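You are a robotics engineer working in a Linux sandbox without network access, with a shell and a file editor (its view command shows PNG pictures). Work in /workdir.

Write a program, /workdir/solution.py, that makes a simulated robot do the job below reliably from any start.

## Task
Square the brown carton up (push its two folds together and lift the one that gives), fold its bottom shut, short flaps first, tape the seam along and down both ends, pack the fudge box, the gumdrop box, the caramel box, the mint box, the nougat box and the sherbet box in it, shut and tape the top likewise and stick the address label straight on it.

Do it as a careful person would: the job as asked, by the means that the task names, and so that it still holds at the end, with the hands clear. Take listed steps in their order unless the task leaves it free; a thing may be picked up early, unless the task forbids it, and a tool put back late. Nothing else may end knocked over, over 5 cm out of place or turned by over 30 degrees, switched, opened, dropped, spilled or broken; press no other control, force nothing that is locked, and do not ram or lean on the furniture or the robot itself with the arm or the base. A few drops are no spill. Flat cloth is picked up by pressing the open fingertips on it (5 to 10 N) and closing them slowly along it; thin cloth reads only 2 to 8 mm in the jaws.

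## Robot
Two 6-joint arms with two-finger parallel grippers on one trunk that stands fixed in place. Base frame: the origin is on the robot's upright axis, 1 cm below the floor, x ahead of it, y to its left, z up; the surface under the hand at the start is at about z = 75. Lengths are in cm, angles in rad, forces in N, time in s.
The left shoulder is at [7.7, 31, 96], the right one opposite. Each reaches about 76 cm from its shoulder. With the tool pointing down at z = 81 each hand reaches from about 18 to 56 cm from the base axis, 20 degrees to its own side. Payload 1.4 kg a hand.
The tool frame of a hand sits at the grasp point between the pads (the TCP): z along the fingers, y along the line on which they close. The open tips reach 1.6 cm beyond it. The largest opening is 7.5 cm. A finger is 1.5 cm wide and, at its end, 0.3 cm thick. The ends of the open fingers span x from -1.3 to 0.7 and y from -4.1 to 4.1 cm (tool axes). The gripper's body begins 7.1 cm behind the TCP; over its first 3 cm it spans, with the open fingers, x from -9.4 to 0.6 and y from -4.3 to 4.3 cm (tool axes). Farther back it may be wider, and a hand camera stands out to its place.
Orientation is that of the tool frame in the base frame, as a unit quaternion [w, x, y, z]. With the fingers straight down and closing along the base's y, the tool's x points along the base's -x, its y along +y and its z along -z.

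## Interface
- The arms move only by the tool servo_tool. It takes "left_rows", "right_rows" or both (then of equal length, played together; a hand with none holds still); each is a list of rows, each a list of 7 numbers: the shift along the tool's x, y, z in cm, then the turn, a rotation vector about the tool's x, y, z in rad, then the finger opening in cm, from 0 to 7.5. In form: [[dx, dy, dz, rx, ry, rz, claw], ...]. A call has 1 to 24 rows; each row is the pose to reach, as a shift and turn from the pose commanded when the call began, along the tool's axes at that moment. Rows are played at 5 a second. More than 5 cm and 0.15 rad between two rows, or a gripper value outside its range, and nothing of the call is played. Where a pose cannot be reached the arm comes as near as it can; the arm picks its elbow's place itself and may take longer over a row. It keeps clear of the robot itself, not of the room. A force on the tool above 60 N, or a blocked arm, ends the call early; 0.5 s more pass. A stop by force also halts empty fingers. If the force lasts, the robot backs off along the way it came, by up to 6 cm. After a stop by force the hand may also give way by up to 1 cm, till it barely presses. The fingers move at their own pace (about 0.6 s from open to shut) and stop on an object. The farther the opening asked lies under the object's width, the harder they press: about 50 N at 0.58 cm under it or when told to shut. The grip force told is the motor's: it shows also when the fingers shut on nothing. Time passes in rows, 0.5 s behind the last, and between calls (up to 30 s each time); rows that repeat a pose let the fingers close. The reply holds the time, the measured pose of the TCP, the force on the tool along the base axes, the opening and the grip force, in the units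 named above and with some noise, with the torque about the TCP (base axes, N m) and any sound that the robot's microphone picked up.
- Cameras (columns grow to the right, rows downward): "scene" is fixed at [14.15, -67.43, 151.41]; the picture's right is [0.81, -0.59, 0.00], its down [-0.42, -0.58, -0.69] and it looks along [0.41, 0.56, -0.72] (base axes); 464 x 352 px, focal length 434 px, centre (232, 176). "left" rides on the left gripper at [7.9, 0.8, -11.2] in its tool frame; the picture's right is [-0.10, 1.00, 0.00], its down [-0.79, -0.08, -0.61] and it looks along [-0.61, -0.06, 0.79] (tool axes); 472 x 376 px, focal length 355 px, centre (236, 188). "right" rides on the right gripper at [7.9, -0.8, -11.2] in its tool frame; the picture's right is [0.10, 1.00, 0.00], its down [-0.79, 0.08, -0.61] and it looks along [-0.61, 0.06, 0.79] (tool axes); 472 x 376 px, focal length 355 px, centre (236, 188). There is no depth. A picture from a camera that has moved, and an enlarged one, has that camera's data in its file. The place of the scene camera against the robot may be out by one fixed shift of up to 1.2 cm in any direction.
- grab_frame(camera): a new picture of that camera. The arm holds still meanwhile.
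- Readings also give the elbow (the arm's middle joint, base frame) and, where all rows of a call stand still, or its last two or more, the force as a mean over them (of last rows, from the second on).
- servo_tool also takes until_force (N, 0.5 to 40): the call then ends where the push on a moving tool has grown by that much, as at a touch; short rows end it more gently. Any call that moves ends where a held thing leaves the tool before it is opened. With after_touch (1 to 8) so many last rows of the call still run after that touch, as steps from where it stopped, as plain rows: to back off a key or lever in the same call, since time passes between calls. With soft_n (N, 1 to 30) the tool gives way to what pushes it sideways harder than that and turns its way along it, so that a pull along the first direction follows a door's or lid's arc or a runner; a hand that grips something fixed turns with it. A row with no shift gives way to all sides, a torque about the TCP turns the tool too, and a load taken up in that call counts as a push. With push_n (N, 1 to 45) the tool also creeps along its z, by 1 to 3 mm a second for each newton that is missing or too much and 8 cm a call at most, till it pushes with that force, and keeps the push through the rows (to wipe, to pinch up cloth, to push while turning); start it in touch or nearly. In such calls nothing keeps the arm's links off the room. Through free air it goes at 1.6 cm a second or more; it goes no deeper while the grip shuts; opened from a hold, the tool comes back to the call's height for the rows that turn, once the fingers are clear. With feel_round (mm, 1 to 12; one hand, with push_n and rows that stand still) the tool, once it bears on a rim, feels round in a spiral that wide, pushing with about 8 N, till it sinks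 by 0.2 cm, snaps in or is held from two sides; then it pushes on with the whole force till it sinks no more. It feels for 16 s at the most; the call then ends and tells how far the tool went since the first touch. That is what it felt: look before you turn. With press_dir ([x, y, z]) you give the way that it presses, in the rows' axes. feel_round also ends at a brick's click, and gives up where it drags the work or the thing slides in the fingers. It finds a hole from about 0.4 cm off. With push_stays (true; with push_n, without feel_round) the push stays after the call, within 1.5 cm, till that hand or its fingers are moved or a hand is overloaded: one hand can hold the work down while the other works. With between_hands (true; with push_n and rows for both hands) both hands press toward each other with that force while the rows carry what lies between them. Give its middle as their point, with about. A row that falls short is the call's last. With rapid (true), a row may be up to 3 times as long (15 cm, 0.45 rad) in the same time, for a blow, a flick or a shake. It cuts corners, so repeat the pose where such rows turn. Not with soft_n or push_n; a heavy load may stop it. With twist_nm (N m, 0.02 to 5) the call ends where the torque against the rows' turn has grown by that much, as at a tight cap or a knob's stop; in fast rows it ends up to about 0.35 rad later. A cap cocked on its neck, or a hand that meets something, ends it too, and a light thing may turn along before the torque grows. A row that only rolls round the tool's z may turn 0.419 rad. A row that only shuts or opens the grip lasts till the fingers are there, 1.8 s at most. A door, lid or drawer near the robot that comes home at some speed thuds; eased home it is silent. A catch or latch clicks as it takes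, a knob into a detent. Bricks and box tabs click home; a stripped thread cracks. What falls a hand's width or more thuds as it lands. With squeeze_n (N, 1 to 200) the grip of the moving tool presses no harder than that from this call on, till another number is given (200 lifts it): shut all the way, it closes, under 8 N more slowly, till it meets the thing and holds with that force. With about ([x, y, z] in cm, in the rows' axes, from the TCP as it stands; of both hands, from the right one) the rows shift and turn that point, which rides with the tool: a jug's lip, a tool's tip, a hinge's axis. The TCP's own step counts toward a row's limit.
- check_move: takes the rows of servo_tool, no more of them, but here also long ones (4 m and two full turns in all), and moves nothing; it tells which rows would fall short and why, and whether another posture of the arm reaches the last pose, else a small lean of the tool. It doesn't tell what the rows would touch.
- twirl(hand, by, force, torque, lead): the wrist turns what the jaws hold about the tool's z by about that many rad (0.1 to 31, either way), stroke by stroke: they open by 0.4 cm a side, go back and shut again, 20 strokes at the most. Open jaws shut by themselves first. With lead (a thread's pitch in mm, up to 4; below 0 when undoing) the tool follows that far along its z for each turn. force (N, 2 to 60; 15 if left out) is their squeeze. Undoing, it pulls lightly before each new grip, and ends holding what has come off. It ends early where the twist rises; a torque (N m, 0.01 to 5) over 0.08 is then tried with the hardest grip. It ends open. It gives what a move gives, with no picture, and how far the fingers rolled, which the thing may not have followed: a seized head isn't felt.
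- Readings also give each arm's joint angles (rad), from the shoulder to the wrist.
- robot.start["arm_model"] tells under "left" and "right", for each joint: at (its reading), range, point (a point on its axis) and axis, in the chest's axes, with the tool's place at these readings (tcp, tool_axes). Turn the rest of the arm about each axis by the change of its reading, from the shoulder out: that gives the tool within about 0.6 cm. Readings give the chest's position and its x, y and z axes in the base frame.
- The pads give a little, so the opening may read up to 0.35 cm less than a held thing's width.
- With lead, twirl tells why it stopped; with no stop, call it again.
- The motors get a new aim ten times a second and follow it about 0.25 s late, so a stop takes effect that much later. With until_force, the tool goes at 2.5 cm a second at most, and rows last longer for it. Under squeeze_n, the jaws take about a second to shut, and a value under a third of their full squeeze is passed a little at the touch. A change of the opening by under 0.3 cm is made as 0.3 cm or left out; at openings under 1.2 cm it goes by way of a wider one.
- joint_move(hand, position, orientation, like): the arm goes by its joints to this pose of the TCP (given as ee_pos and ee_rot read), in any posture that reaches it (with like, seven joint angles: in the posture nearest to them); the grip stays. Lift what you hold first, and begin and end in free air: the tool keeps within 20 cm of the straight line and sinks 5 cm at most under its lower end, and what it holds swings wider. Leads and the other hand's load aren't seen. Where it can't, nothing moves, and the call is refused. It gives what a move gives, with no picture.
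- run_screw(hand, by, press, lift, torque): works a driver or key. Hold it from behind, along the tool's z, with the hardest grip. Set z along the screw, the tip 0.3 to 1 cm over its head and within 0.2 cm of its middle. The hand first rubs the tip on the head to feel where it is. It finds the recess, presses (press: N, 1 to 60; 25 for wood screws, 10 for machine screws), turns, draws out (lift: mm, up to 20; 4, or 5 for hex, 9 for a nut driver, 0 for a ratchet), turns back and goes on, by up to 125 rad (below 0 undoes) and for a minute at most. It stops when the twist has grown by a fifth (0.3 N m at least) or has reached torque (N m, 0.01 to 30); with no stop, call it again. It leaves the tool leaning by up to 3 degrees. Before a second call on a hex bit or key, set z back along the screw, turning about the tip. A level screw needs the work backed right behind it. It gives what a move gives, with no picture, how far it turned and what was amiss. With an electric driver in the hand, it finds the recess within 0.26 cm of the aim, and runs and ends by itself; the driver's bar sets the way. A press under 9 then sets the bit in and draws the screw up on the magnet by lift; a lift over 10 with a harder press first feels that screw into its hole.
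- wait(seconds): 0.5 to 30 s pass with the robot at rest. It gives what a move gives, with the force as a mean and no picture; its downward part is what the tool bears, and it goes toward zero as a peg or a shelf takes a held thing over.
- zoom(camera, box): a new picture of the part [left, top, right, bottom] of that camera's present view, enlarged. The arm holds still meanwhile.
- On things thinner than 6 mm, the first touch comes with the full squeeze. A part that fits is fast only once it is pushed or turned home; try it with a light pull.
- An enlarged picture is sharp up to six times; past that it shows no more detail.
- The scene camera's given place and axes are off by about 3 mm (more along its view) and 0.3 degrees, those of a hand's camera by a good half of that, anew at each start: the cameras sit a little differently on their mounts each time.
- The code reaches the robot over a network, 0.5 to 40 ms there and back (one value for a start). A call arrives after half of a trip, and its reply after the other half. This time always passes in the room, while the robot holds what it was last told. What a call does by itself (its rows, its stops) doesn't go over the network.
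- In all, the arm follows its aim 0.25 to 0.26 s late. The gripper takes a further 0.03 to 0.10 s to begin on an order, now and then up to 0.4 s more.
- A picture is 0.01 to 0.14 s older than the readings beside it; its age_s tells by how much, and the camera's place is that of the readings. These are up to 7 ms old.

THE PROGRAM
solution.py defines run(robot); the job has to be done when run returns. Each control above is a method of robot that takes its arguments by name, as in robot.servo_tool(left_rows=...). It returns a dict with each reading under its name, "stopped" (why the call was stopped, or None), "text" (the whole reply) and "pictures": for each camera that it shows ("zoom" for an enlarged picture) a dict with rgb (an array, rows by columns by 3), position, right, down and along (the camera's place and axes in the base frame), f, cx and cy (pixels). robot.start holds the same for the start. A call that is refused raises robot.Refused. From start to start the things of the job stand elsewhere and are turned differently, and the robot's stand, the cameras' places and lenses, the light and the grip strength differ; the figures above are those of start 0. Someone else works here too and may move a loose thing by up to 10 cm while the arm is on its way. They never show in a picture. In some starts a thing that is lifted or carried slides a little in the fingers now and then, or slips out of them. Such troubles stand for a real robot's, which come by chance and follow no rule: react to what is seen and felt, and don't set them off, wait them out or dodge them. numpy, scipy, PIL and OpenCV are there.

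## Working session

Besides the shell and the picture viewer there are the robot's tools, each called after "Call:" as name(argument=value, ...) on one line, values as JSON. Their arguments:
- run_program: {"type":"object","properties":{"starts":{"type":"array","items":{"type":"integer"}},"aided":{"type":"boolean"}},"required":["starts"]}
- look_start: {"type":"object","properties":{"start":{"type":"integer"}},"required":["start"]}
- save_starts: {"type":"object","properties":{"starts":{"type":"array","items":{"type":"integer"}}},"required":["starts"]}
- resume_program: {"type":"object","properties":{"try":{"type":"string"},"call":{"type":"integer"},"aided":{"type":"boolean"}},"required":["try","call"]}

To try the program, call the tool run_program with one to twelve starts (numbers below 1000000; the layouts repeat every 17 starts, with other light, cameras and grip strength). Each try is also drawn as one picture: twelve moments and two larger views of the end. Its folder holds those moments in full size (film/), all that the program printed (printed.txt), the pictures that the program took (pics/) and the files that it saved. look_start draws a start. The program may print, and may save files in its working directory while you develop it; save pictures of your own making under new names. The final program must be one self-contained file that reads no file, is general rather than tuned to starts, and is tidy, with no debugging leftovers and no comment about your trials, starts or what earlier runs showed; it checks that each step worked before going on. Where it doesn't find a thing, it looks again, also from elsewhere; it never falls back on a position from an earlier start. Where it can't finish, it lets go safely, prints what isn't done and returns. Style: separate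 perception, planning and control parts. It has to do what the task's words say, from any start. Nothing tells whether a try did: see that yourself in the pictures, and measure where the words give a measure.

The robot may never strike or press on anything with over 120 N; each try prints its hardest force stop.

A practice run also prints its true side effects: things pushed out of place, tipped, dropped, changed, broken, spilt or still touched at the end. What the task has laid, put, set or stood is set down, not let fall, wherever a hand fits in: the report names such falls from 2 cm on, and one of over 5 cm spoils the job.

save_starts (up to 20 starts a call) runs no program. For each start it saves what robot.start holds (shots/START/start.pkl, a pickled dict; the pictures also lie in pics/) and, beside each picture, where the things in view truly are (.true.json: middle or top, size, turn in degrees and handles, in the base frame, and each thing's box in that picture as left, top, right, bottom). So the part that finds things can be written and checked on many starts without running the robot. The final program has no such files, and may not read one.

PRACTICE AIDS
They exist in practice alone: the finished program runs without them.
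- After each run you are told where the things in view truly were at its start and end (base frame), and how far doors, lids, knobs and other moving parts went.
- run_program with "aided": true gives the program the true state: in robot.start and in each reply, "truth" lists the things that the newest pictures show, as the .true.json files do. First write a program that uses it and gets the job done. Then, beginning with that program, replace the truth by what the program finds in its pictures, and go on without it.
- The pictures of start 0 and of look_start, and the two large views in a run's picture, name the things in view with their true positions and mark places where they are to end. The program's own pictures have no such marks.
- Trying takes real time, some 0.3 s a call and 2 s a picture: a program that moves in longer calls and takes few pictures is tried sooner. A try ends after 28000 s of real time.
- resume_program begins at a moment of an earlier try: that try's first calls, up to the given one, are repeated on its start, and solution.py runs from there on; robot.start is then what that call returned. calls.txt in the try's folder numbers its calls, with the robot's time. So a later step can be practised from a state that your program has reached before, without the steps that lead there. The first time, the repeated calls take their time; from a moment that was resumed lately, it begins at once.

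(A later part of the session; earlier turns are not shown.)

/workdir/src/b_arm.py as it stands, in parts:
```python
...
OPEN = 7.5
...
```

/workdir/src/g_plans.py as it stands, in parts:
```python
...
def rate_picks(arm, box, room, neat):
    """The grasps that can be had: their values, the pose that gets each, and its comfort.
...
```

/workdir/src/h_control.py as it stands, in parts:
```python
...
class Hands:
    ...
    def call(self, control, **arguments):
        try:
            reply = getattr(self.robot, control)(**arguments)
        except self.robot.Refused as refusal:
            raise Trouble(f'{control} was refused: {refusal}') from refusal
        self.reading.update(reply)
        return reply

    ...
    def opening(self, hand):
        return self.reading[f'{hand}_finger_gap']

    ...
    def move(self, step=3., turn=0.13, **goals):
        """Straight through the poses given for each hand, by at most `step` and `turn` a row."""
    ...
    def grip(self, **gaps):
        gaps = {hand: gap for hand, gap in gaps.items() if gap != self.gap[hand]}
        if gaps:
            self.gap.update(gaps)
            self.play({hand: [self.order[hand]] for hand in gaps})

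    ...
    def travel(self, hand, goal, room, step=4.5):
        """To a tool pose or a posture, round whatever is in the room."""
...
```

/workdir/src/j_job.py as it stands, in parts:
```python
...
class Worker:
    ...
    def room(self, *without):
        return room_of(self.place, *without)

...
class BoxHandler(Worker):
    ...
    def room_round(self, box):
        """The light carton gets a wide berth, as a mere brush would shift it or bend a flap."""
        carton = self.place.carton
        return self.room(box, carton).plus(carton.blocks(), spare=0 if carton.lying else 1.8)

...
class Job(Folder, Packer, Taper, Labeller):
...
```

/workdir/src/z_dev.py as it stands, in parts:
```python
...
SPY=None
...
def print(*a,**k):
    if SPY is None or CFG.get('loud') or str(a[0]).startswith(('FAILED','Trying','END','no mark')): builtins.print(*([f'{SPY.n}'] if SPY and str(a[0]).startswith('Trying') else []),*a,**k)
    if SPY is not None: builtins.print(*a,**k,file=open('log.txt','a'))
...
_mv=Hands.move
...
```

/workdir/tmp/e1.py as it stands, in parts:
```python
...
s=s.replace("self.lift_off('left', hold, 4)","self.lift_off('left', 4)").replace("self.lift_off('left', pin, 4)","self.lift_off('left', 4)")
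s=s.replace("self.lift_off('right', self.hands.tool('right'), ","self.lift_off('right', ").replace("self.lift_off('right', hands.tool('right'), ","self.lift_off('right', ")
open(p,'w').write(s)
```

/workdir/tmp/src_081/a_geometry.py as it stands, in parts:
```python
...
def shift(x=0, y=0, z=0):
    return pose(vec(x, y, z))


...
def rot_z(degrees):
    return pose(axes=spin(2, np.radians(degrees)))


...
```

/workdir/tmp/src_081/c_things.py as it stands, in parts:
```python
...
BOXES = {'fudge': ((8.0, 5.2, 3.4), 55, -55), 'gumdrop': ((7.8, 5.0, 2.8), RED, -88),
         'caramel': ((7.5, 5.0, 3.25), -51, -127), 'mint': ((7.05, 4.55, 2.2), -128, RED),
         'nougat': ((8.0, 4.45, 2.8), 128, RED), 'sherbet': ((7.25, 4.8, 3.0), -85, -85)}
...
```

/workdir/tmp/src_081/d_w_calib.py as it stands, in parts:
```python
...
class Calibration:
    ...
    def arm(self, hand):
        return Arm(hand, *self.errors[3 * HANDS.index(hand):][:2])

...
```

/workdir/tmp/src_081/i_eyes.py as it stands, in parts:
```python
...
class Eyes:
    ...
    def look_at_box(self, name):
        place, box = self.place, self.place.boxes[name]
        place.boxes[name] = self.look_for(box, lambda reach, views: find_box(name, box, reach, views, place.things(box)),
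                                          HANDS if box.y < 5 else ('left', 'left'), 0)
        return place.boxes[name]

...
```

Call:
run_program(starts=[1,12,6], aided=true)

```text
start 1: the program ran to its end; ended at 285 s after 202 calls; force stops 0; side effects: parcel fudge broken; parcel gumdrops broken; parcel caramels broken; parcel mints broken; picture: runs/085_start1/film.png
truly, at the start (base frame, cm): brown carton middle [46.5, -4.1, 74.3], turned -95.0 degrees; fudge box middle [42.2, 34.6, 75.9], turned 44.0 degrees; brown carton inside top [42.1, -3.7, 83.0], turned -95.0 degrees; gumdrop box middle [64.3, 24.8, 75.6], turned 28.0 degrees; caramel box middle [53.7, 21.0, 75.8], turned -161.0 degrees; mint box middle [40.2, 19.8, 75.3], turned 95.0 degrees; nougat box middle [65.6, -2.1, 75.6], turned 171.0 degrees; sherbet box middle [74.4, 9.6, 75.7], turned -69.0 degrees; address label middle [61.4, -41.0, 81.7], turned -95.0 degrees; brown carton left bottom flap middle [37.8, 0.2, 75.0], turned to 0.0 degrees (shut 90.0, open 0.0); brown carton front bottom flap middle [37.2, -3.3, 74.3], turned to 0.0 degrees (shut 90.0, open 0.0); brown carton left wall middle [46.8, -0.6, 75.0], turned to 2.0 degrees (shut 90.0, open 0.0); red tape gun middle [44.2, -52.7, 77.0], turned 5.0 degrees; brown carton left top flap middle [55.8, -1.4, 75.0], turned to 0.0 degrees (shut 90.0, open 0.0); brown carton right bottom flap middle [35.8, -23.7, 74.6], turned to -0.0 degrees (shut 90.0, open 0.0); brown carton back bottom flap middle [35.7, -20.2, 75.3], turned to 0.0 degrees (shut 90.0, open 0.0)
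truly, at the end (base frame, cm): brown carton middle [46.5, -4.1, 74.3], turned -95.0 degrees; fudge box middle [42.2, 34.6, 75.9], turned 44.0 degrees; gumdrop box middle [64.5, 24.7, 75.6], turned 37.0 degrees; caramel box middle [54.1, 21.1, 75.8], turned -160.0 degrees; mint box middle [40.3, 19.1, 75.3], turned 95.0 degrees; nougat box middle [65.6, -2.1, 75.6], turned 171.0 degrees; sherbet box middle [74.4, 9.6, 75.7], turned -69.0 degrees; address label middle [61.4, -41.0, 81.7], turned -95.0 degrees; brown carton left bottom flap middle [37.8, 0.2, 75.0], turned to 0.0 degrees (shut 90.0, open 0.0); brown carton left wall middle [46.8, -0.6, 75.0], turned to 2.0 degrees (shut 90.0, open 0.0); brown carton front bottom flap middle [37.2, -3.3, 74.3], turned to 0.0 degrees (shut 90.0, open 0.0); brown carton left top flap middle [55.8, -1.4, 75.0], turned to 0.0 degrees (shut 90.0, open 0.0); brown carton front top flap middle [55.8, -4.9, 74.3], turned to 0.0 degrees (shut 90.0, open 0.0); brown carton back bottom flap middle [35.7, -20.2, 75.3], turned to 0.0 degrees (shut 90.0, open 0.0); brown carton back wall middle [45.0, -21.0, 75.3], turned to 178.0 degrees (shut 90.0, open 0.0); brown carton back top flap middle [54.4, -21.8, 75.3], turned to 0.0 degrees (shut 90.0, open 0.0)
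truly, parts that move: brown carton left bottom flap turns from 90 (shut) to 0 (open) degrees: 0 at the start, 0 to 0 on the way, 0 at the end; brown carton front bottom flap turns from 90 (shut) to 0 (open) degrees: 0 at the start, 0 to 0 on the way, 0 at the end; brown carton left wall turns from 90 (shut) to 0 (open) degrees: 2 at the start, 2 to 2 on the way, 2 at the end; brown carton left top flap turns from 90 (shut) to 0 (open) degrees: 0 at the start, 0 to 0 on the way, 0 at the end; brown carton right bottom flap turns from 90 (shut) to 0 (open) degrees: -0 at the start, -0 to -0 on the way, -0 at the end; brown carton back bottom flap turns from 90 (shut) to 0 (open) degrees: 0 at the start, 0 to 0 on the way, 0 at the end; brown carton right wall turns from 90 (shut) to 0 (open) degrees: 2 at the start, 2 to 2 on the way, 2 at the end; brown carton back wall turns from 90 (shut) to 0 (open) degrees: 178 at the start, 178 to 178 on the way, 178 at the end

start 12: the program ran to its end; ended at 373 s after 254 calls; force stops 0; side effects: parcel fudge broken; parcel gumdrops broken; parcel caramels broken; picture: runs/085_start12/film.png
truly, at the start (base frame, cm): brown carton middle [34.1, -14.7, 74.4], turned -96.0 degrees; fudge box middle [34.0, 10.4, 75.9], turned 105.0 degrees; brown carton inside top [29.7, -14.2, 83.1], turned -96.0 degrees; gumdrop box middle [49.0, 21.6, 75.6], turned -122.0 degrees; caramel box middle [59.3, -8.4, 75.8], turned -159.0 degrees; mint box middle [60.1, 9.9, 75.3], turned -52.0 degrees; nougat box middle [27.5, 20.9, 75.6], turned 156.0 degrees; sherbet box middle [51.2, 4.9, 75.7], turned 179.0 degrees; address label middle [48.0, -51.9, 81.7], turned -96.0 degrees; brown carton left wall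 middle [34.5, -11.2, 75.1], turned to 2.0 degrees (shut 90.0, open 0.0); brown carton back wall middle [32.2, -31.5, 75.4], turned to 178.0 degrees (shut 90.0, open 0.0); brown carton front top flap middle [43.5, -15.7, 74.4], turned to 0.0 degrees (shut 90.0, open 0.0); brown carton front bottom flap middle [24.8, -13.6, 74.4], turned to 0.0 degrees (shut 90.0, open 0.0); brown carton left top flap middle [43.5, -12.2, 75.1], turned to 0.0 degrees (shut 90.0, open 0.0); brown carton left bottom flap middle [25.6, -10.2, 75.1], turned to 0.0 degrees (shut 90.0, open 0.0); brown carton back top flap middle [41.5, -32.6, 75.4], turned to 0.0 degrees (shut 90.0, open 0.0)
truly, at the end (base frame, cm): fudge box middle [34.0, 10.2, 75.9], turned 106.0 degrees; brown carton inside top [29.7, -14.2, 83.1], turned -96.0 degrees; gumdrop box middle [49.1, 21.8, 75.6], turned -122.0 degrees; caramel box middle [59.9, -8.7, 75.8], turned -166.0 degrees; mint box middle [60.3, 10.6, 75.3], turned -54.0 degrees; nougat box middle [27.5, 20.9, 75.6], turned 156.0 degrees; sherbet box middle [51.2, 4.9, 75.7], turned 179.0 degrees; address label middle [48.0, -51.9, 81.7], turned -96.0 degrees; brown carton left top flap middle [43.5, -12.2, 75.1], turned to 0.0 degrees (shut 90.0, open 0.0); brown carton back top flap middle [41.5, -32.6, 75.4], turned to 0.0 degrees (shut 90.0, open 0.0); brown carton left wall middle [34.5, -11.2, 75.1], turned to 2.0 degrees (shut 90.0, open 0.0); leaflet middle [76.4, -17.9, 87.5], turned -96.0 degrees; brown carton back wall middle [32.2, -31.5, 75.4], turned to 178.0 degrees (shut 90.0, open 0.0); brown carton left bottom flap middle [25.6, -10.2, 75.1], turned to 0.0 degrees (shut 90.0, open 0.0); brown carton front bottom flap middle [24.8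, -13.6, 74.4], turned to 0.0 degrees (shut 90.0, open 0.0); brown carton back bottom flap middle [22.9, -30.5, 75.4], turned to 0.0 degrees (shut 90.0, open 0.0)
truly, parts that move: brown carton left wall turns from 90 (shut) to 0 (open) degrees: 2 at the start, 2 to 2 on the way, 2 at the end; brown carton back wall turns from 90 (shut) to 0 (open) degrees: 178 at the start, 178 to 178 on the way, 178 at the end; brown carton front top flap turns from 90 (shut) to 0 (open) degrees: 0 at the start, 0 to 0 on the way, 0 at the end; brown carton front bottom flap turns from 90 (shut) to 0 (open) degrees: 0 at the start, 0 to 0 on the way, 0 at the end; brown carton left top flap turns from 90 (shut) to 0 (open) degrees: 0 at the start, 0 to 0 on the way, 0 at the end; brown carton left bottom flap turns from 90 (shut) to 0 (open) degrees: 0 at the start, 0 to 0 on the way, 0 at the end; brown carton back top flap turns from 90 (shut) to 0 (open) degrees: 0 at the start, 0 to 0 on the way, 0 at the end; brown carton back bottom flap turns from 90 (shut) to 0 (open) degrees: 0 at the start, 0 to 0 on the way, 0 at the end

start 6: the program ran to its end; ended at 390 s after 293 calls; force stops 0; side effects: none; picture: runs/085_start6/film.png
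truly, at the start (base frame, cm): brown carton middle [45.2, -4.4, 74.2], turned -111.0 degrees; fudge box middle [27.3, 17.7, 75.6], turned -115.0 degrees; brown carton inside top [41.0, -2.8, 82.8], turned -111.0 degrees; gumdrop box middle [29.5, 27.8, 75.3], turned -112.0 degrees; caramel box middle [41.0, 22.1, 75.5], turned -98.0 degrees; mint box middle [63.0, 19.7, 75.0], turned -176.0 degrees; nougat box middle [50.8, 17.8, 75.3], turned -84.0 degrees; sherbet box middle [41.2, 35.2, 75.4], turned 2.0 degrees; address label middle [64.1, -36.0, 81.5], turned -113.0 degrees; brown carton back bottom flap middle [30.4, -16.9, 75.1], turned to 0.0 degrees (shut 90.0, open 0.0); brown carton right bottom flap middle [29.5, -20.4, 74.5], turned to -0.0 degrees (shut 90.0, open 0.0); brown carton back wall middle [39.2, -20.3, 75.1], turned to 178.0 degrees (shut 90.0, open 0.0); brown carton front bottom flap middle [36.4, -1.0, 74.2], turned to 0.0 degrees (shut 90.0, open 0.0); brown carton left bottom flap middle [38.0, 2.1, 74.8], turned to 0.0 degrees (shut 90.0, open 0.0); brown carton right wall middle [37.9, -23.6, 74.5], turned to 2.0 degrees (shut 90.0, open 0.0); brown carton left wall middle [46.4, -1.1, 74.8], turned to 2.0 degrees (shut 90.0, open 0.0)
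truly, at the end (base frame, cm): brown carton middle [45.2, -4.4, 74.2], turned -111.0 degrees; fudge box middle [27.3, 17.7, 75.6], turned -115.0 degrees; brown carton inside top [41.0, -2.8, 82.8], turned -111.0 degrees; gumdrop box middle [29.5, 27.8, 75.3], turned -112.0 degrees; caramel box middle [41.7, 23.1, 75.5], turned -106.0 degrees; mint box middle [63.0, 19.7, 75.0], turned -176.0 degrees; nougat box middle [50.9, 17.8, 75.3], turned -84.0 degrees; sherbet box middle [41.2, 35.2, 75.4], turned 2.0 degrees; address label middle [64.1, -36.0, 81.5], turned -113.0 degrees; brown carton left wall middle [46.4, -1.1, 74.8], turned to 2.0 degrees (shut 90.0, open 0.0); brown carton left bottom flap middle [38.0, 2.1, 74.8], turned to 0.0 degrees (shut 90.0, open 0.0); brown carton left top flap middle [54.8, -4.3, 74.8], turned to 0.0 degrees (shut 90.0, open 0.0); brown carton front bottom flap middle [36.4, -1.0, 74.2], turned to 0.0 degrees (shut 90.0, open 0.0); brown carton front top flap middle [54.0, -7.7, 74.2], turned to 0.0 degrees (shut 90.0, open 0.0); leaflet middle [80.6, -0.9, 87.2], turned -91.0 degrees; brown carton back wall middle [39.2, -20.3, 75.1], turned to 178.0 degrees (shut 90.0, open 0.0)
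truly, parts that move: brown carton back bottom flap turns from 90 (shut) to 0 (open) degrees: 0 at the start, 0 to 0 on the way, 0 at the end; brown carton right bottom flap turns from 90 (shut) to 0 (open) degrees: -0 at the start, -0 to -0 on the way, -0 at the end; brown carton back wall turns from 90 (shut) to 0 (open) degrees: 178 at the start, 178 to 178 on the way, 178 at the end; brown carton front bottom flap turns from 90 (shut) to 0 (open) degrees: 0 at the start, 0 to 0 on the way, 0 at the end; brown carton left bottom flap turns from 90 (shut) to 0 (open) degrees: 0 at the start, 0 to 0 on the way, 0 at the end; brown carton right wall turns from 90 (shut) to 0 (open) degrees: 2 at the start, 2 to 2 on the way, 2 at the end; brown carton left wall turns from 90 (shut) to 0 (open) degrees: 2 at the start, 2 to 2 on the way, 2 at the end; brown carton left top flap turns from 90 (shut) to 0 (open) degrees: 0 at the start, 0 to 0 on the way, 0 at the end
```

```bash
cd /workdir && grep "^X" runs/085_start*/log.txt | cut -d/ -f2- | sed 's/log.txt:X//'
```

```text
085_start1/ fudge 5.4 two 1.1:-0.19/8S 1.2:-0.08/2 1.1:-0.12/4 0.9:-0.12/3 1.2:-0.12/4 1.1:-0.08/2 0.9:-0.12/4 1.0:-0.19/9S 1.2:-0.19/8S 1.1:-0.19/9 0.9:-0.19/8 1.2:-0.12/4 1.1:-0.12/4 0.9:-0.19/8 | static 1.1:-0.23/0S CRACK
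085_start1/ gumdrop 5.2 sep 1.2:0.01/7 1.4:-0.11/0S CRACK
085_start1/ caramel 5.2 ramp 2.7:-0.15/0S CRACK
085_start1/ mint 4.7 two 1.4:-0.18/10 1.0:-0.10/5 0.9:-0.18/11 1.0:-0.18/11 1.1:-0.10/4 1.3:-0.18/11 0.9:-0.10/4 1.1:-0.10/3 1.4:-0.10/4 1.1:-0.18/10S 1.2:-0.10/4 1.4:-0.14/5 1.2:-0.18/11S 1.2:-0.18/10S | static 0.7:-0.18/8 1.4:-0.29/0S CRACK
085_start12/ fudge 5.2 ramp 2.7:-0.09/5 2.6:-0.24/10S 8.2:-0.13/0 CRACK
085_start12/ gumdrop 5.0 two 0.9:-0.04/6 0.9:-0.12/19 1.0:-0.34/39 1.1:-0.19/0 1.1:-0.15/0 0.9:-0.15/0 0.9:-0.12/0 1.1:-0.12/0 1.1:-0.19/0 1.4:-0.19/0 1.1:-0.19/0 1.2:-0.19/0 1.2:-0.12/0 1.1:-0.15/0 | static 0.7:-0.26/0 0.8:-0.38/0 1.2:-0.45/0 0.8:-0.52/1 1.1:-1.04/29S 1.2:-0.78/0 0.7:-0.89/0
085_start12/ caramel 5.0 sep 0.7:-0.12/0 1.3:-0.12/0 1.2:-0.19/0 1.2:-0.19/0 1.3:-0.19/0 1.2:-0.19/0 0.7:-0.19/0 1.3:-0.19/0 1.2:-0.19/0 1.2:-0.19/0 1.3:-0.19/0 0.7:-0.19/0 0.7:-0.19/0 1.2:-0.19/0 | static 0.7:-0.26/0 1.3:-0.34/2 1.5:-0.45/0S 0.9:-0.52/0 0.7:-0.63/0 0.9:-0.75/0 1.1:-0.89/10
085_start12/ mint 4.5 ramp 2.9:-0.10/0 2.8:-0.10/0 2.7:-0.10/0 2.8:-0.10/0 2.9:-0.10/0 2.9:-0.10/0 2.7:-0.10/0 2.8:-0.10/0 2.8:-0.10/0 2.8:-0.10/0 2.7:-0.10/0 2.8:-0.10/0 2.8:-0.10/0 2.7:-0.10/0 | static 0.8:-0.21/0 0.7:-0.21/0 1.3:-0.50/0 1.2:-0.50/0 0.7:-0.50/0 1.2:-0.80/0 0.7:-0.80/0
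085_start6/ fudge 4.8 sep 0.7:-0.01/13 0.9:-0.01/14 0.7:0.03/7 0.7:0.03/8 0.8:0.02/7 0.7:0.02/8 0.8:0.02/7 0.7:0.02/8 0.7:0.02/8 0.7:0.02/7 0.7:0.02/7 0.8:0.02/8 0.7:0.02/8 0.8:0.02/8 | static 0.9:-0.03/14 1.2:-0.05/20 0.7:-0.10/27 0.9:-0.10/28 1.2:-0.11/31 0.9:-0.12/40 0.7:-0.17/51
085_start6/ gumdrop 4.6 ramp 2.7:-0.01/11 2.8:-0.04/11 2.7:0.01/8 3.2:-0.02/11 3.3:-0.02/11 2.7:0.01/6 3.2:-0.02/10 3.2:-0.01/10 3.2:-0.02/11 3.2:-0.01/10 3.3:-0.01/10 3.3:-0.01/10 3.2:-0.01/10 3.3:-0.01/10 | static 1.3:-0.04/14 1.2:-0.05/21 0.7:-0.08/29 0.9:-0.08/29 1.4:-0.09/33 1.0:-0.11/41 0.7:-0.13/51
085_start6/ caramel 4.6 two 1.1:0.01/7 0.9:-0.01/10 0.9:-0.04/21 1.1:0.01/7 0.9:0.01/9 1.2:-0.01/10 1.8:-0.01/11 1.6:-0.01/11 1.2:0.01/8 1.9:-0.02/11 1.9:-0.02/11 1.1:0.01/7 1.1:0.01/8 1.0:-0.01/10 | static 1.2:-0.04/15 1.3:-0.05/21 0.7:-0.06/28 1.0:-0.06/30 1.2:-0.09/32 0.7:-0.11/42 0.7:-0.12/52
085_start6/ skip mint attempt to get argmax of an empty sequence
085_start6/ nougat 4.1 sep 1.1:-0.25/46S 1.3:-0.05/5 0.7:-0.05/5 1.3:-0.05/6 1.2:-0.05/5 1.2:-0.05/6 1.3:-0.05/6 0.7:-0.05/5 1.3:-0.05/5 0.7:-0.05/6 1.3:-0.05/6 0.7:-0.05/6 1.3:-0.07/6 1.2:-0.07/5 | static 1.0:-0.12/13 0.7:-0.12/14 0.7:-0.15/20 0.7:-0.18/27 0.8:-0.19/29 1.2:-0.19/32 0.9:-0.24/40
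```

```bash
cd /workdir
grep "END" runs/082_start12/log.txt | cut -c1-420; for s in 3 12; do grep -E "gripped|crack" runs/081_start$s/log.txt | tr -s ' ' | tr '\n' ';'; echo; done;  grep -hE "gripped" runs/081_start1/log.txt | tr -s ' ' | tr '\n' ';'
```

```text
END width 5.232827020172364 [5.2, 8.0, 3.4]
END 1 2.5:5.14/2.7 2.0:4.66/15.2CRACK 2.3:4.51/3.8 1.8:4.66/0.5 1.7:4.44/1.5 1.8:4.59/1.6 1.7:4.55/3.1 2.5:4.33/4.0 1.8:4.4/3.0 1.9:4.4/4.1 2.0:4.37/4.9 1.9:4.44/2.6 2.5:4.33/6.1
END pos 5.34>1.3:5.33/0.1 5.24>1.5:5.25/0.0 5.19>1.6:5.25/0.0 5.14>1.3:5.14/0.1 5.14>1.1:5.14/0.1 5.14>1.5:5.14/0.0 5.09>1.5:5.14/0.1 5.09>1.6:5.14/0.2 5.04>1.3:5.03/0.1 5.04>1.5:5.03/0.2 5.04>1.6:5.03/0.0 5.04>1.5:5.03/0.1
END 2 3.7:4.33/5.7 1.7:4.37/3.0 1.3:4.4/2.0 2.1:4.29/6.0 2.2:4.22/5.9 1.5:4.22/5.7 1.5:4.22/5.1 1.5:4.22/5.4 1.5:4.22/5.1 2.0:4.18/6.2 1.3:4.22/5.6 2.1:4.18/5.5 1.5:4.18/5.6
END 3 3.2:4.18/5.2 1.3:4.25/3.1 1.4:4.22/4.1 1.3:4.25/1.6 1.9:4.18/5.9 1.8:4.18/6.9 2.0:4.14/6.1 2.1:4.14/5.9 1.8:4.14/6.2 1.9:4.11/8.0 1.5:4.14/5.8 1.8:4.14/6.3 1.3:4.18/3.4
END 5 3.1:4.18/4.4 2.1:4.11/6.5 1.5:4.14/5.2 1.4:4.11/7.3 1.5:4.14/6.2 1.6:4.11/8.3 1.5:4.11/5.8 1.6:4.14/5.6 1.8:4.11/6.6 1.3:4.11/5.7 1.5:4.11/8.3 1.4:4.11/5.9 1.5:4.11/5.6
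 98 gripped 4.7 8.0; 118 gripped 4.55 8.0; [567] heard: crack; 567 gripped 4.47 8.6; 589 gripped 4.52 8.7; 611 gripped 4.7 9.3; 632 gripped 4.15 8.9; [658] heard: crack; 658 gripped 3.51 7.5; 674 gripped 3.42 7.4; 695 gripped 4.84 12.5;
 98 gripped 4.22 10.9; [117] heard: crack; 118 gripped 4.51 12.8; 137 gripped 4.92 9.7; 154 gripped 4.7 10.1; 195 gripped 4.55 9.0; 212 gripped 5.03 11.0;
 95 gripped 4.45 9.6; 137 gripped 4.41 8.8; 169 gripped 4.9 10.2;
```

```bash
cd /workdir && ls runs/082_start12 | tr '\n' ' '; cat > tmp/x.py <<'E'
_steps=Job.steps
def _exp(s):
    hands=s.hands; k={42:0,34:1,23:2,28:3}.get(int(SPY.truth['fudge box']['centre'][0]),4); dice=np.random.default_rng(k)
    def go(gaps,dz=0,**k):
        t=hands.reading['clock']; r=hands.call('servo_tool',left_rows=[[0,0,dz*(i%2),0,0,0,float(g)] for i,g in enumerate(gaps,len(gaps)+1)],**k)
        return f"{r['clock']-t:.1f}:{r['left_finger_gap']-W[0]:.2f}/{r['left_finger_force']:.0f}"+('S' if r['stopped'] else '')+(' CRACK' if 'crack' in r['text'] else '')
    W=[0]; n=0
    for name in BOXES:
        try:
            box=s.eyes.look_at_box(name)
            _,picks,comfort=rate_picks(hands.arm['left'],box,s.room_round(box),True); pick=shift(z=-.6)@picks[comfort.argmax()]
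            hands.grip(left=OPEN); hands.travel('left',shift(z=5)@pick,s.room()); hands.move(left=pick,step=1.2)
        except Exception as e: continue
        w=W[0]=min(SPY.truth[name+' box']['size'][:2]); mode=('A3','R4','D','A6','D4')[(k+n)%5]; n+=1; out=[]
        for i in range(20):
            if mode=='A3': o=go([0],squeeze_n=3)
            if mode=='A6': o=go([0],squeeze_n=6)
            if mode=='R4': o=go(np.linspace(w+.9,w-.6,24),.03,squeeze_n=4)
            if mode=='D': o=go([w-.12],squeeze_n=200)
            if mode=='D4': o=go([w-.3],squeeze_n=4)
            out.append(o); bad='CRACK' in o or hands.opening('left')<w-.5
            hands.gap['left']=OPEN
            with contextlib.suppress(Trouble): _mv(hands,left=pick@shift(y=dice.uniform(-.4,.4))@rot_z(dice.uniform(-3,3)))
            if hands.opening('left')<7.3: go([7.5])
            if bad: break
        print('X',name,w,mode,len(out),*out)
        go([7.5],squeeze_n=200); hands.move(left=shift(z=5)@pick)
        if n==5: break
Job.steps=lambda s:_steps(s)[:1]+[('exp',lambda:_exp(s))]
summary=lambda:None
E
./build tmp/x.py
```

```text
calls.txt film film.png log.txt look0089.pkl mark2.json mark2.pkl pics printed.txt solution.py 
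```

Call:
run_program(starts=[1,12,8,11,3], aided=true)

```text
start 1: the program ran to its end; ended at 349 s after 192 calls; force stops 0; side effects: parcel fudge broken; parcel gumdrops broken; parcel caramels broken; parcel mints broken; picture: runs/086_start1/film.png
truly, at the start (base frame, cm): brown carton middle [46.5, -4.1, 74.3], turned -95.0 degrees; fudge box middle [42.2, 34.6, 75.9], turned 44.0 degrees; brown carton inside top [42.1, -3.7, 83.0], turned -95.0 degrees; gumdrop box middle [64.3, 24.8, 75.6], turned 28.0 degrees; caramel box middle [53.7, 21.0, 75.8], turned -161.0 degrees; mint box middle [40.2, 19.8, 75.3], turned 95.0 degrees; nougat box middle [65.6, -2.1, 75.6], turned 171.0 degrees; sherbet box middle [74.4, 9.6, 75.7], turned -69.0 degrees; address label middle [61.4, -41.0, 81.7], turned -95.0 degrees; brown carton left bottom flap middle [37.8, 0.2, 75.0], turned to 0.0 degrees (shut 90.0, open 0.0); brown carton front bottom flap middle [37.2, -3.3, 74.3], turned to 0.0 degrees (shut 90.0, open 0.0); brown carton left wall middle [46.8, -0.6, 75.0], turned to 2.0 degrees (shut 90.0, open 0.0); red tape gun middle [44.2, -52.7, 77.0], turned 5.0 degrees; brown carton left top flap middle [55.8, -1.4, 75.0], turned to 0.0 degrees (shut 90.0, open 0.0); brown carton right bottom flap middle [35.8, -23.7, 74.6], turned to -0.0 degrees (shut 90.0, open 0.0); brown carton back bottom flap middle [35.7, -20.2, 75.3], turned to 0.0 degrees (shut 90.0, open 0.0)
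truly, at the end (base frame, cm): brown carton middle [46.5, -4.1, 74.3], turned -95.0 degrees; fudge box middle [42.3, 34.9, 75.9], turned 45.0 degrees; gumdrop box middle [64.4, 25.2, 75.6], turned 37.0 degrees; caramel box middle [54.0, 21.1, 75.8], turned -159.0 degrees; mint box middle [40.2, 19.8, 75.3], turned 95.0 degrees; nougat box middle [65.6, -2.1, 75.6], turned 171.0 degrees; sherbet box middle [74.4, 9.6, 75.7], turned -69.0 degrees; brown carton left top flap middle [55.8, -1.4, 75.0], turned to 0.0 degrees (shut 90.0, open 0.0); brown carton front top flap middle [55.8, -4.9, 74.3], turned to 0.0 degrees (shut 90.0, open 0.0); brown carton left wall middle [46.8, -0.6, 75.0], turned to 2.0 degrees (shut 90.0, open 0.0); brown carton left bottom flap middle [37.8, 0.2, 75.0], turned to 0.0 degrees (shut 90.0, open 0.0); leaflet middle [88.8, -6.2, 87.4], turned -95.0 degrees; brown carton front bottom flap middle [37.2, -3.3, 74.3], turned to 0.0 degrees (shut 90.0, open 0.0); brown carton back top flap middle [54.4, -21.8, 75.3], turned to 0.0 degrees (shut 90.0, open 0.0); brown carton back bottom flap middle [35.7, -20.2, 75.3], turned to 0.0 degrees (shut 90.0, open 0.0)
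truly, parts that move: brown carton left bottom flap turns from 90 (shut) to 0 (open) degrees: 0 at the start, 0 to 0 on the way, 0 at the end; brown carton front bottom flap turns from 90 (shut) to 0 (open) degrees: 0 at the start, 0 to 0 on the way, 0 at the end; brown carton left wall turns from 90 (shut) to 0 (open) degrees: 2 at the start, 2 to 2 on the way, 2 at the end; brown carton left top flap turns from 90 (shut) to 0 (open) degrees: 0 at the start, 0 to 0 on the way, 0 at the end; brown carton right bottom flap turns from 90 (shut) to 0 (open) degrees: -0 at the start, -0 to -0 on the way, -0 at the end; brown carton back bottom flap turns from 90 (shut) to 0 (open) degrees: 0 at the start, 0 to 0 on the way, 0 at the end; brown carton right wall turns from 90 (shut) to 0 (open) degrees: 2 at the start, 2 to 2 on the way, 2 at the end; brown carton back wall turns from 90 (shut) to 0 (open) degrees: 178 at the start, 178 to 178 on the way, 178 at the end

start 12: the program ran to its end; ended at 455 s after 250 calls; force stops 0; side effects: parcel fudge broken; parcel gumdrops broken; parcel mints broken; picture: runs/086_start12/film.png
truly, at the start (base frame, cm): brown carton middle [34.1, -14.7, 74.4], turned -96.0 degrees; fudge box middle [34.0, 10.4, 75.9], turned 105.0 degrees; brown carton inside top [29.7, -14.2, 83.1], turned -96.0 degrees; gumdrop box middle [49.0, 21.6, 75.6], turned -122.0 degrees; caramel box middle [59.3, -8.4, 75.8], turned -159.0 degrees; mint box middle [60.1, 9.9, 75.3], turned -52.0 degrees; nougat box middle [27.5, 20.9, 75.6], turned 156.0 degrees; sherbet box middle [51.2, 4.9, 75.7], turned 179.0 degrees; address label middle [48.0, -51.9, 81.7], turned -96.0 degrees; brown carton left wall middle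 [34.5, -11.2, 75.1], turned to 2.0 degrees (shut 90.0, open 0.0); brown carton back wall middle [32.2, -31.5, 75.4], turned to 178.0 degrees (shut 90.0, open 0.0); brown carton front top flap middle [43.5, -15.7, 74.4], turned to 0.0 degrees (shut 90.0, open 0.0); brown carton front bottom flap middle [24.8, -13.6, 74.4], turned to 0.0 degrees (shut 90.0, open 0.0); brown carton left top flap middle [43.5, -12.2, 75.1], turned to 0.0 degrees (shut 90.0, open 0.0); brown carton left bottom flap middle [25.6, -10.2, 75.1], turned to 0.0 degrees (shut 90.0, open 0.0); brown carton back top flap middle [41.5, -32.6, 75.4], turned to 0.0 degrees (shut 90.0, open 0.0)
truly, at the end (base frame, cm): fudge box middle [34.0, 10.3, 75.9], turned 105.0 degrees; brown carton inside top [29.7, -14.2, 83.1], turned -96.0 degrees; gumdrop box middle [48.8, 21.6, 75.6], turned -122.0 degrees; caramel box middle [59.6, -8.2, 75.8], turned -167.0 degrees; mint box middle [61.4, 9.7, 75.3], turned -51.0 degrees; nougat box middle [28.3, 20.0, 75.6], turned 155.0 degrees; sherbet box middle [46.5, 9.6, 75.7], turned 168.0 degrees; address label middle [48.0, -51.9, 81.7], turned -96.0 degrees; brown carton front top flap middle [43.5, -15.7, 74.4], turned to 0.0 degrees (shut 90.0, open 0.0); brown carton left top flap middle [43.5, -12.2, 75.1], turned to 0.0 degrees (shut 90.0, open 0.0); brown carton back top flap middle [41.5, -32.6, 75.4], turned to 0.0 degrees (shut 90.0, open 0.0); brown carton left wall middle [34.5, -11.2, 75.1], turned to 2.0 degrees (shut 90.0, open 0.0); leaflet middle [76.4, -17.9, 87.5], turned -96.0 degrees; brown carton back wall middle [32.2, -31.5, 75.4], turned to 178.0 degrees (shut 90.0, open 0.0); brown carton left bottom flap middle [25.6, -10.2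, 75.1], turned to 0.0 degrees (shut 90.0, open 0.0); brown carton front bottom flap middle [24.8, -13.6, 74.4], turned to 0.0 degrees (shut 90.0, open 0.0)
truly, parts that move: brown carton left wall turns from 90 (shut) to 0 (open) degrees: 2 at the start, 2 to 2 on the way, 2 at the end; brown carton back wall turns from 90 (shut) to 0 (open) degrees: 178 at the start, 178 to 178 on the way, 178 at the end; brown carton front top flap turns from 90 (shut) to 0 (open) degrees: 0 at the start, 0 to 0 on the way, 0 at the end; brown carton front bottom flap turns from 90 (shut) to 0 (open) degrees: 0 at the start, 0 to 0 on the way, 0 at the end; brown carton left top flap turns from 90 (shut) to 0 (open) degrees: 0 at the start, 0 to 0 on the way, 0 at the end; brown carton left bottom flap turns from 90 (shut) to 0 (open) degrees: 0 at the start, 0 to 0 on the way, 0 at the end; brown carton back top flap turns from 90 (shut) to 0 (open) degrees: 0 at the start, 0 to 0 on the way, 0 at the end; brown carton back bottom flap turns from 90 (shut) to 0 (open) degrees: 0 at the start, 0 to 0 on the way, 0 at the end

start 8: the program ran to its end; ended at 531 s after 285 calls; force stops 0; side effects: parcel sherbets broken; picture: runs/086_start8/film.png
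truly, at the start (base frame, cm): brown carton middle [37.6, -18.5, 75.0], turned -105.0 degrees; fudge box middle [23.4, 3.3, 76.7], turned 134.0 degrees; brown carton inside top [33.3, -17.4, 83.7], turned -105.0 degrees; gumdrop box middle [29.7, 22.9, 76.4], turned -74.0 degrees; caramel box middle [46.5, 6.9, 76.6], turned 166.0 degrees; mint box middle [59.2, -0.8, 76.0], turned 99.0 degrees; nougat box middle [60.5, -10.2, 76.4], turned -6.0 degrees; sherbet box middle [32.9, 12.5, 76.5], turned 89.0 degrees; address label middle [58.2, -50.6, 82.4], turned -132.0 degrees; brown carton back bottom flap middle [24.1, -32.5, 76.0], turned to 0.0 degrees (shut 90.0, open 0.0); brown carton back wall middle [33.1, -34.9, 76.0], turned to 178.0 degrees (shut 90.0, open 0.0); brown carton front bottom flap middle [28.5, -16.1, 75.0], turned to 0.0 degrees (shut 90.0, open 0.0); brown carton left bottom flap middle [29.8, -12.8, 75.7], turned to 0.0 degrees (shut 90.0, open 0.0); brown carton left wall middle [38.5, -15.1, 75.7], turned to 2.0 degrees (shut 90.0, open 0.0); brown carton right bottom flap middle [23.5, -36.0, 75.3], turned to -0.0 degrees (shut 90.0, open 0.0); brown carton right wall middle [32.2, -38.3, 75.3], turned to 2.0 degrees (shut 90.0, open 0.0)
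truly, at the end (base frame, cm): brown carton middle [38.0, -19.0, 75.0], turned -106.0 degrees; fudge box middle [27.2, 1.1, 76.7], turned 141.0 degrees; brown carton inside top [33.7, -17.8, 83.7], turned -106.0 degrees; gumdrop box middle [29.9, 21.9, 76.4], turned -75.0 degrees; caramel box middle [47.2, 6.7, 76.6], turned 166.0 degrees; mint box middle [59.7, -1.3, 76.0], turned 91.0 degrees; nougat box middle [60.6, -10.4, 76.4], turned -5.0 degrees; sherbet box middle [34.3, 11.4, 76.5], turned 99.0 degrees; address label middle [58.2, -50.6, 82.4], turned -132.0 degrees; brown carton left top flap middle [47.6, -18.2, 75.7], turned to 0.0 degrees (shut 90.0, open 0.0); brown carton front top flap middle [47.0, -21.6, 75.0], turned to 0.0 degrees (shut 90.0, open 0.0); leaflet middle [75.4, -17.9, 88.1], turned -95.0 degrees; brown carton left wall middle [38.9, -15.7, 75.7], turned to 2.0 degrees (shut 90.0, open 0.0); brown carton left bottom flap middle [30.3, -13.2, 75.7], turned to 0.0 degrees (shut 90.0, open 0.0); brown carton back top flap middle [42.3, -38.0, 76.0], turned to 0.0 degrees (shut 90.0, open 0.0); brown carton front bottom flap middle [28.9, -16.5, 75.0], turned to -0.0 degrees (shut 90.0, open 0.0)
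truly, parts that move: brown carton back bottom flap turns from 90 (shut) to 0 (open) degrees: 0 at the start, 0 to 0 on the way, 0 at the end; brown carton back wall turns from 90 (shut) to 0 (open) degrees: 178 at the start, 178 to 178 on the way, 178 at the end; brown carton front bottom flap turns from 90 (shut) to 0 (open) degrees: 0 at the start, 0 to 0 on the way, -0 at the end; brown carton left bottom flap turns from 90 (shut) to 0 (open) degrees: 0 at the start, 0 to 0 on the way, 0 at the end; brown carton left wall turns from 90 (shut) to 0 (open) degrees: 2 at the start, 2 to 2 on the way, 2 at the end; brown carton right bottom flap turns from 90 (shut) to 0 (open) degrees: -0 at the start, -0 to -0 on the way, -0 at the end; brown carton right wall turns from 90 (shut) to 0 (open) degrees: 2 at the start, 2 to 2 on the way, 2 at the end; brown carton left top flap turns from 90 (shut) to 0 (open) degrees: 0 at the start, 0 to 0 on the way, 0 at the end

start 11: the program ran to its end; ended at 435 s after 244 calls; force stops 0; side effects: parcel mints broken; parcel nougat broken; picture: runs/086_start11/film.png
truly, at the start (base frame, cm): brown carton middle [30.4, -11.6, 74.4], turned -94.0 degrees; fudge box middle [28.5, 24.2, 75.8], turned 90.0 degrees; brown carton inside top [25.9, -11.3, 83.1], turned -94.0 degrees; gumdrop box middle [47.1, 22.3, 75.6], turned -13.0 degrees; caramel box middle [51.7, -19.5, 75.7], turned 85.0 degrees; mint box middle [56.7, 6.0, 75.3], turned -159.0 degrees; nougat box middle [55.8, 17.9, 75.6], turned 116.0 degrees; sherbet box middle [56.7, -3.8, 75.6], turned -142.0 degrees; address label middle [45.9, -48.3, 81.7], turned -94.0 degrees; brown carton back wall middle [29.2, -28.6, 75.4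], turned to 178.0 degrees (shut 90.0, open 0.0); brown carton back top flap middle [38.6, -29.2, 75.4], turned to 0.0 degrees (shut 90.0, open 0.0); brown carton right wall middle [29.0, -32.1, 74.7], turned to 2.0 degrees (shut 90.0, open 0.0); brown carton right top flap middle [38.0, -32.7, 74.7], turned to -0.0 degrees (shut 90.0, open 0.0); brown carton front top flap middle [39.7, -12.3, 74.4], turned to 0.0 degrees (shut 90.0, open 0.0); brown carton back bottom flap middle [19.9, -27.9, 75.4], turned to 0.0 degrees (shut 90.0, open 0.0); brown carton left wall middle [30.6, -8.1, 75.1], turned to 2.0 degrees (shut 90.0, open 0.0)
truly, at the end (base frame, cm): brown carton middle [30.4, -11.6, 74.4], turned -94.0 degrees; fudge box middle [28.3, 24.1, 75.8], turned 90.0 degrees; gumdrop box middle [48.1, 21.8, 75.6], turned -12.0 degrees; caramel box middle [52.8, -20.3, 75.7], turned 76.0 degrees; mint box middle [57.3, 6.1, 75.3], turned -160.0 degrees; nougat box middle [56.0, 17.6, 75.6], turned 116.0 degrees; sherbet box middle [56.7, -3.8, 75.6], turned -142.0 degrees; address label middle [45.9, -48.3, 81.7], turned -94.0 degrees; brown carton back top flap middle [38.6, -29.2, 75.4], turned to 0.0 degrees (shut 90.0, open 0.0); brown carton right top flap middle [38.0, -32.7, 74.7], turned to -0.0 degrees (shut 90.0, open 0.0); brown carton front top flap middle [39.7, -12.3, 74.4], turned to 0.0 degrees (shut 90.0, open 0.0); brown carton left top flap middle [39.6, -8.7, 75.1], turned to 0.0 degrees (shut 90.0, open 0.0); leaflet middle [72.8, -13.0, 87.5], turned -94.0 degrees; brown carton back wall middle [29.2, -28.6, 75.4], turned to 178.0 degrees (shut 90.0, open 0.0); label feeder middle [48.5, -48.4, 78.0], turned -94.0 degrees; brown carton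 right wall middle [29.0, -32.1, 74.7], turned to 2.0 degrees (shut 90.0, open 0.0)
truly, parts that move: brown carton back wall turns from 90 (shut) to 0 (open) degrees: 178 at the start, 178 to 178 on the way, 178 at the end; brown carton back top flap turns from 90 (shut) to 0 (open) degrees: 0 at the start, 0 to 0 on the way, 0 at the end; brown carton right wall turns from 90 (shut) to 0 (open) degrees: 2 at the start, 2 to 2 on the way, 2 at the end; brown carton right top flap turns from 90 (shut) to 0 (open) degrees: -0 at the start, -0 to -0 on the way, -0 at the end; brown carton front top flap turns from 90 (shut) to 0 (open) degrees: 0 at the start, 0 to 0 on the way, 0 at the end; brown carton back bottom flap turns from 90 (shut) to 0 (open) degrees: 0 at the start, 0 to 0 on the way, 0 at the end; brown carton left wall turns from 90 (shut) to 0 (open) degrees: 2 at the start, 2 to 2 on the way, 2 at the end; brown carton right bottom flap turns from 90 (shut) to 0 (open) degrees: -0 at the start, -0 to -0 on the way, -0 at the end

start 3: the program ran to its end; ended at 377 s after 211 calls; force stops 0; side effects: parcel gumdrops broken; parcel caramels broken; parcel nougat broken; picture: runs/086_start3/film.png
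truly, at the start (base frame, cm): brown carton middle [49.7, 18.0, 75.0], turned -86.0 degrees; fudge box middle [40.7, 34.8, 76.5], turned 86.0 degrees; brown carton inside top [45.2, 17.6, 83.7], turned -86.0 degrees; gumdrop box middle [27.9, 14.9, 76.2], turned -171.0 degrees; caramel box middle [46.1, 46.8, 76.4], turned -153.0 degrees; mint box middle [56.2, 37.7, 75.9], turned 46.0 degrees; nougat box middle [30.0, 36.3, 76.2], turned -84.0 degrees; sherbet box middle [57.1, 48.2, 76.3], turned -173.0 degrees; address label middle [69.7, -22.1, 82.3], turned -104.0 degrees; brown carton back bottom flap middle [41.6, 0.3, 76.0], turned to 0.0 degrees (shut 90.0, open 0.0); brown carton right bottom flap middle [42.2, -3.1, 75.3], turned to -0.0 degrees (shut 90.0, open 0.0); brown carton front bottom flap middle [40.3, 17.3, 75.0], turned to 0.0 degrees (shut 90.0, open 0.0); brown carton left bottom flap middle [40.4, 20.8, 75.7], turned to 0.0 degrees (shut 90.0, open 0.0); brown carton back wall middle [50.9, 1.0, 76.0], turned to 178.0 degrees (shut 90.0, open 0.0); brown carton left wall middle [49.4, 21.5, 75.7], turned to 2.0 degrees (shut 90.0, open 0.0); brown carton back top flap middle [60.3, 1.7, 76.0], turned to 0.0 degrees (shut 90.0, open 0.0)
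truly, at the end (base frame, cm): brown carton middle [49.7, 18.0, 75.0], turned -86.0 degrees; fudge box middle [40.6, 35.0, 76.5], turned 84.0 degrees; brown carton inside top [45.2, 17.6, 83.7], turned -86.0 degrees; gumdrop box middle [26.7, 14.7, 76.2], turned -174.0 degrees; caramel box middle [46.5, 47.2, 76.4], turned -150.0 degrees; mint box middle [56.0, 37.5, 75.9], turned 45.0 degrees; nougat box middle [30.0, 36.6, 76.2], turned -86.0 degrees; sherbet box middle [57.1, 48.2, 76.3], turned -173.0 degrees; address label middle [69.7, -22.1, 82.3], turned -104.0 degrees; brown carton left bottom flap middle [40.4, 20.8, 75.7], turned to 0.0 degrees (shut 90.0, open 0.0); brown carton front bottom flap middle [40.3, 17.3, 75.0], turned to 0.0 degrees (shut 90.0, open 0.0); brown carton left wall middle [49.4, 21.5, 75.7], turned to 2.0 degrees (shut 90.0, open 0.0); brown carton left top flap middle [58.4, 22.1, 75.7], turned to 0.0 degrees (shut 90.0, open 0.0); brown carton front top flap middle [59.0, 18.7, 75.0], turned to 0.0 degrees (shut 90.0, open 0.0); brown carton back bottom flap middle [41.6, 0.3, 76.0], turned to 0.0 degrees (shut 90.0, open 0.0); brown carton back wall middle [50.9, 1.0, 76.0], turned to 178.0 degrees (shut 90.0, open 0.0)
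truly, parts that move: brown carton back bottom flap turns from 90 (shut) to 0 (open) degrees: 0 at the start, 0 to 0 on the way, 0 at the end; brown carton right bottom flap turns from 90 (shut) to 0 (open) degrees: -0 at the start, -0 to -0 on the way, -0 at the end; brown carton front bottom flap turns from 90 (shut) to 0 (open) degrees: 0 at the start, 0 to 0 on the way, 0 at the end; brown carton left bottom flap turns from 90 (shut) to 0 (open) degrees: 0 at the start, 0 to 0 on the way, 0 at the end; brown carton back wall turns from 90 (shut) to 0 (open) degrees: 178 at the start, 178 to 178 on the way, 178 at the end; brown carton left wall turns from 90 (shut) to 0 (open) degrees: 2 at the start, 2 to 2 on the way, 2 at the end; brown carton back top flap turns from 90 (shut) to 0 (open) degrees: 0 at the start, 0 to 0 on the way, 0 at the end; brown carton left top flap turns from 90 (shut) to 0 (open) degrees: 0 at the start, 0 to 0 on the way, 0 at the end
```

```bash
cd /workdir && cat > tmp/q6.py <<'E'
import sys,glob,re,numpy as np
R=[]
for f in glob.glob(f'runs/{sys.argv[1]}_start*/log.txt'):
    for l in open(f):
        if l.startswith('X '):
            p=l.split(); A=np.array([[float(x) for x in m] for m in re.findall(r'([\d.]+):(-?[\d.]+)/(\d+)',l)])
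            R.append(f"{p[3]} s{f.split('start')[1].split('/')[0]} {p[1][:4]} n{p[4]} t{A[:,0].min()}-{A[:,0].max()} g{A[:,1].max()}..{np.median(A[:,1]):.2f}..{A[:,1].min()} F{A[:,2].min():.0f}..{np.median(A[:,2]):.0f}..{A[:,2].max():.0f} last {' '.join(p[-3:])}")
print(*sorted(R),sep='\n')
E
python tmp/q6.py 086
```

```text
A3 s1 fudg n11 t1.9-2.7 g0.03..-0.19..-0.57 F2..8..16 last 2.3:-0.46/8 2.3:-0.57/16 CRACK
A3 s11 cara n20 t2.1-3.2 g0.31..0.04..-0.08 F2..6..21 last 3.0:-0.08/7 3.0:-0.07/7 2.3:0.01/2
A3 s12 noug n20 t2.5-2.9 g0.04..0.00..-0.15 F2..4..7 last 2.7:0.00/7 2.9:0.00/6 2.8:0.00/6
A3 s3 gumd n5 t2.1-5.6 g1.07..-0.14..-0.46 F5..6..12 last 2.1:-0.14/6 2.4:-0.46/12 CRACK
A3 s8 mint n20 t2.1-5.6 g1.2..0.00..-0.22 F2..5..7 last 3.3:-0.22/5 3.2:-0.22/5 2.5:-0.15/2
A6 s1 mint n4 t2.7-3.4 g-0.1..-0.14..-0.44 F0..8..10 last 2.7:-0.14/10 3.4:-0.44/0 CRACK
A6 s11 fudg n20 t2.3-2.6 g-0.07..-0.12..-0.18 F4..6..9 last 2.3:-0.10/6 2.3:-0.10/4 2.3:-0.12/5
A6 s12 cara n20 t2.3-3.2 g0.07..-0.04..-0.15 F4..6..9 last 2.3:-0.08/6 2.4:-0.04/5 2.5:-0.04/7
A6 s3 noug n2 t2.9-3.5 g-0.44..-0.50..-0.56 F6..6..7 last 3.5:-0.44/6 2.9:-0.56/7 CRACK
A6 s8 gumd n20 t1.9-2.9 g0.02..-0.05..-0.12 F4..6..10 last 1.9:-0.05/6 2.1:-0.07/7 2.1:0.00/8
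D s1 cara n20 t0.9-5.5 g0.01..-0.13..-0.18 F0..8..15 last 5.5:-0.07/2 2.0:-0.11/0S CRACK
D s11 noug n6 t0.9-1.1 g-0.08..-0.15..-0.17 F0..10..11 last 1.0:-0.17/11S 1.1:-0.15/0S CRACK
D s12 gumd n9 t0.9-1.5 g0.0..-0.04..-0.12 F0..5..8 last 0.9:-0.04/5 1.5:-0.12/0S CRACK
D s3 mint n20 t0.9-5.6 g-0.08..-0.08..-0.22 F0..1..8 last 0.9:-0.11/2 1.1:-0.08/2 1.0:-0.11/1
D s8 fudg n20 t0.9-1.0 g-0.08..-0.08..-0.13 F0..1..2 last 0.9:-0.08/1 0.9:-0.08/1 0.9:-0.08/1
D4 s11 gumd n20 t2.3-3.4 g-0.07..-0.10..-0.16 F4..8..23 last 3.0:-0.08/8 2.3:-0.10/10 2.3:-0.10/10
D4 s12 mint n20 t2.5-3.5 g-0.28..-0.30..-0.43 F0..0..16 last 2.5:-0.28/0 2.5:-0.28/0 2.8:-0.28/0
D4 s3 fudg n20 t2.1-2.7 g-0.2..-0.23..-0.29 F4..5..6 last 2.1:-0.23/4 2.2:-0.23/5 2.1:-0.23/5
D4 s8 cara n20 t1.9-2.8 g-0.02..-0.12..-0.22 F3..6..19 last 2.1:-0.14/8 2.6:-0.10/6 2.1:-0.12/7
R4 s1 gumd n8 t6.0-11.0 g0.04..-0.11..-0.56 F0..4..7 last 6.3:-0.11/4 6.6:-0.56/0 CRACK
R4 s11 mint n2 t6.8-7.3 g-0.03..-0.25..-0.47 F4..4..5 last 6.8:-0.03/4 7.3:-0.47/5 CRACK
R4 s12 fudg n1 t11.9-11.9 g-0.72..-0.72..-0.72 F7..7..7 last 1 11.9:-0.72/7 CRACK
R4 s3 cara n4 t6.2-6.8 g-0.09..-0.13..-0.61 F3..6..12 last 6.2:-0.09/3 6.8:-0.61/12 CRACK
R4 s8 sher n7 t6.0-44.3 g0.3..-0.06..-0.45 F2..6..8 last 6.0:-0.02/7 6.5:-0.45/6 CRACK
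```

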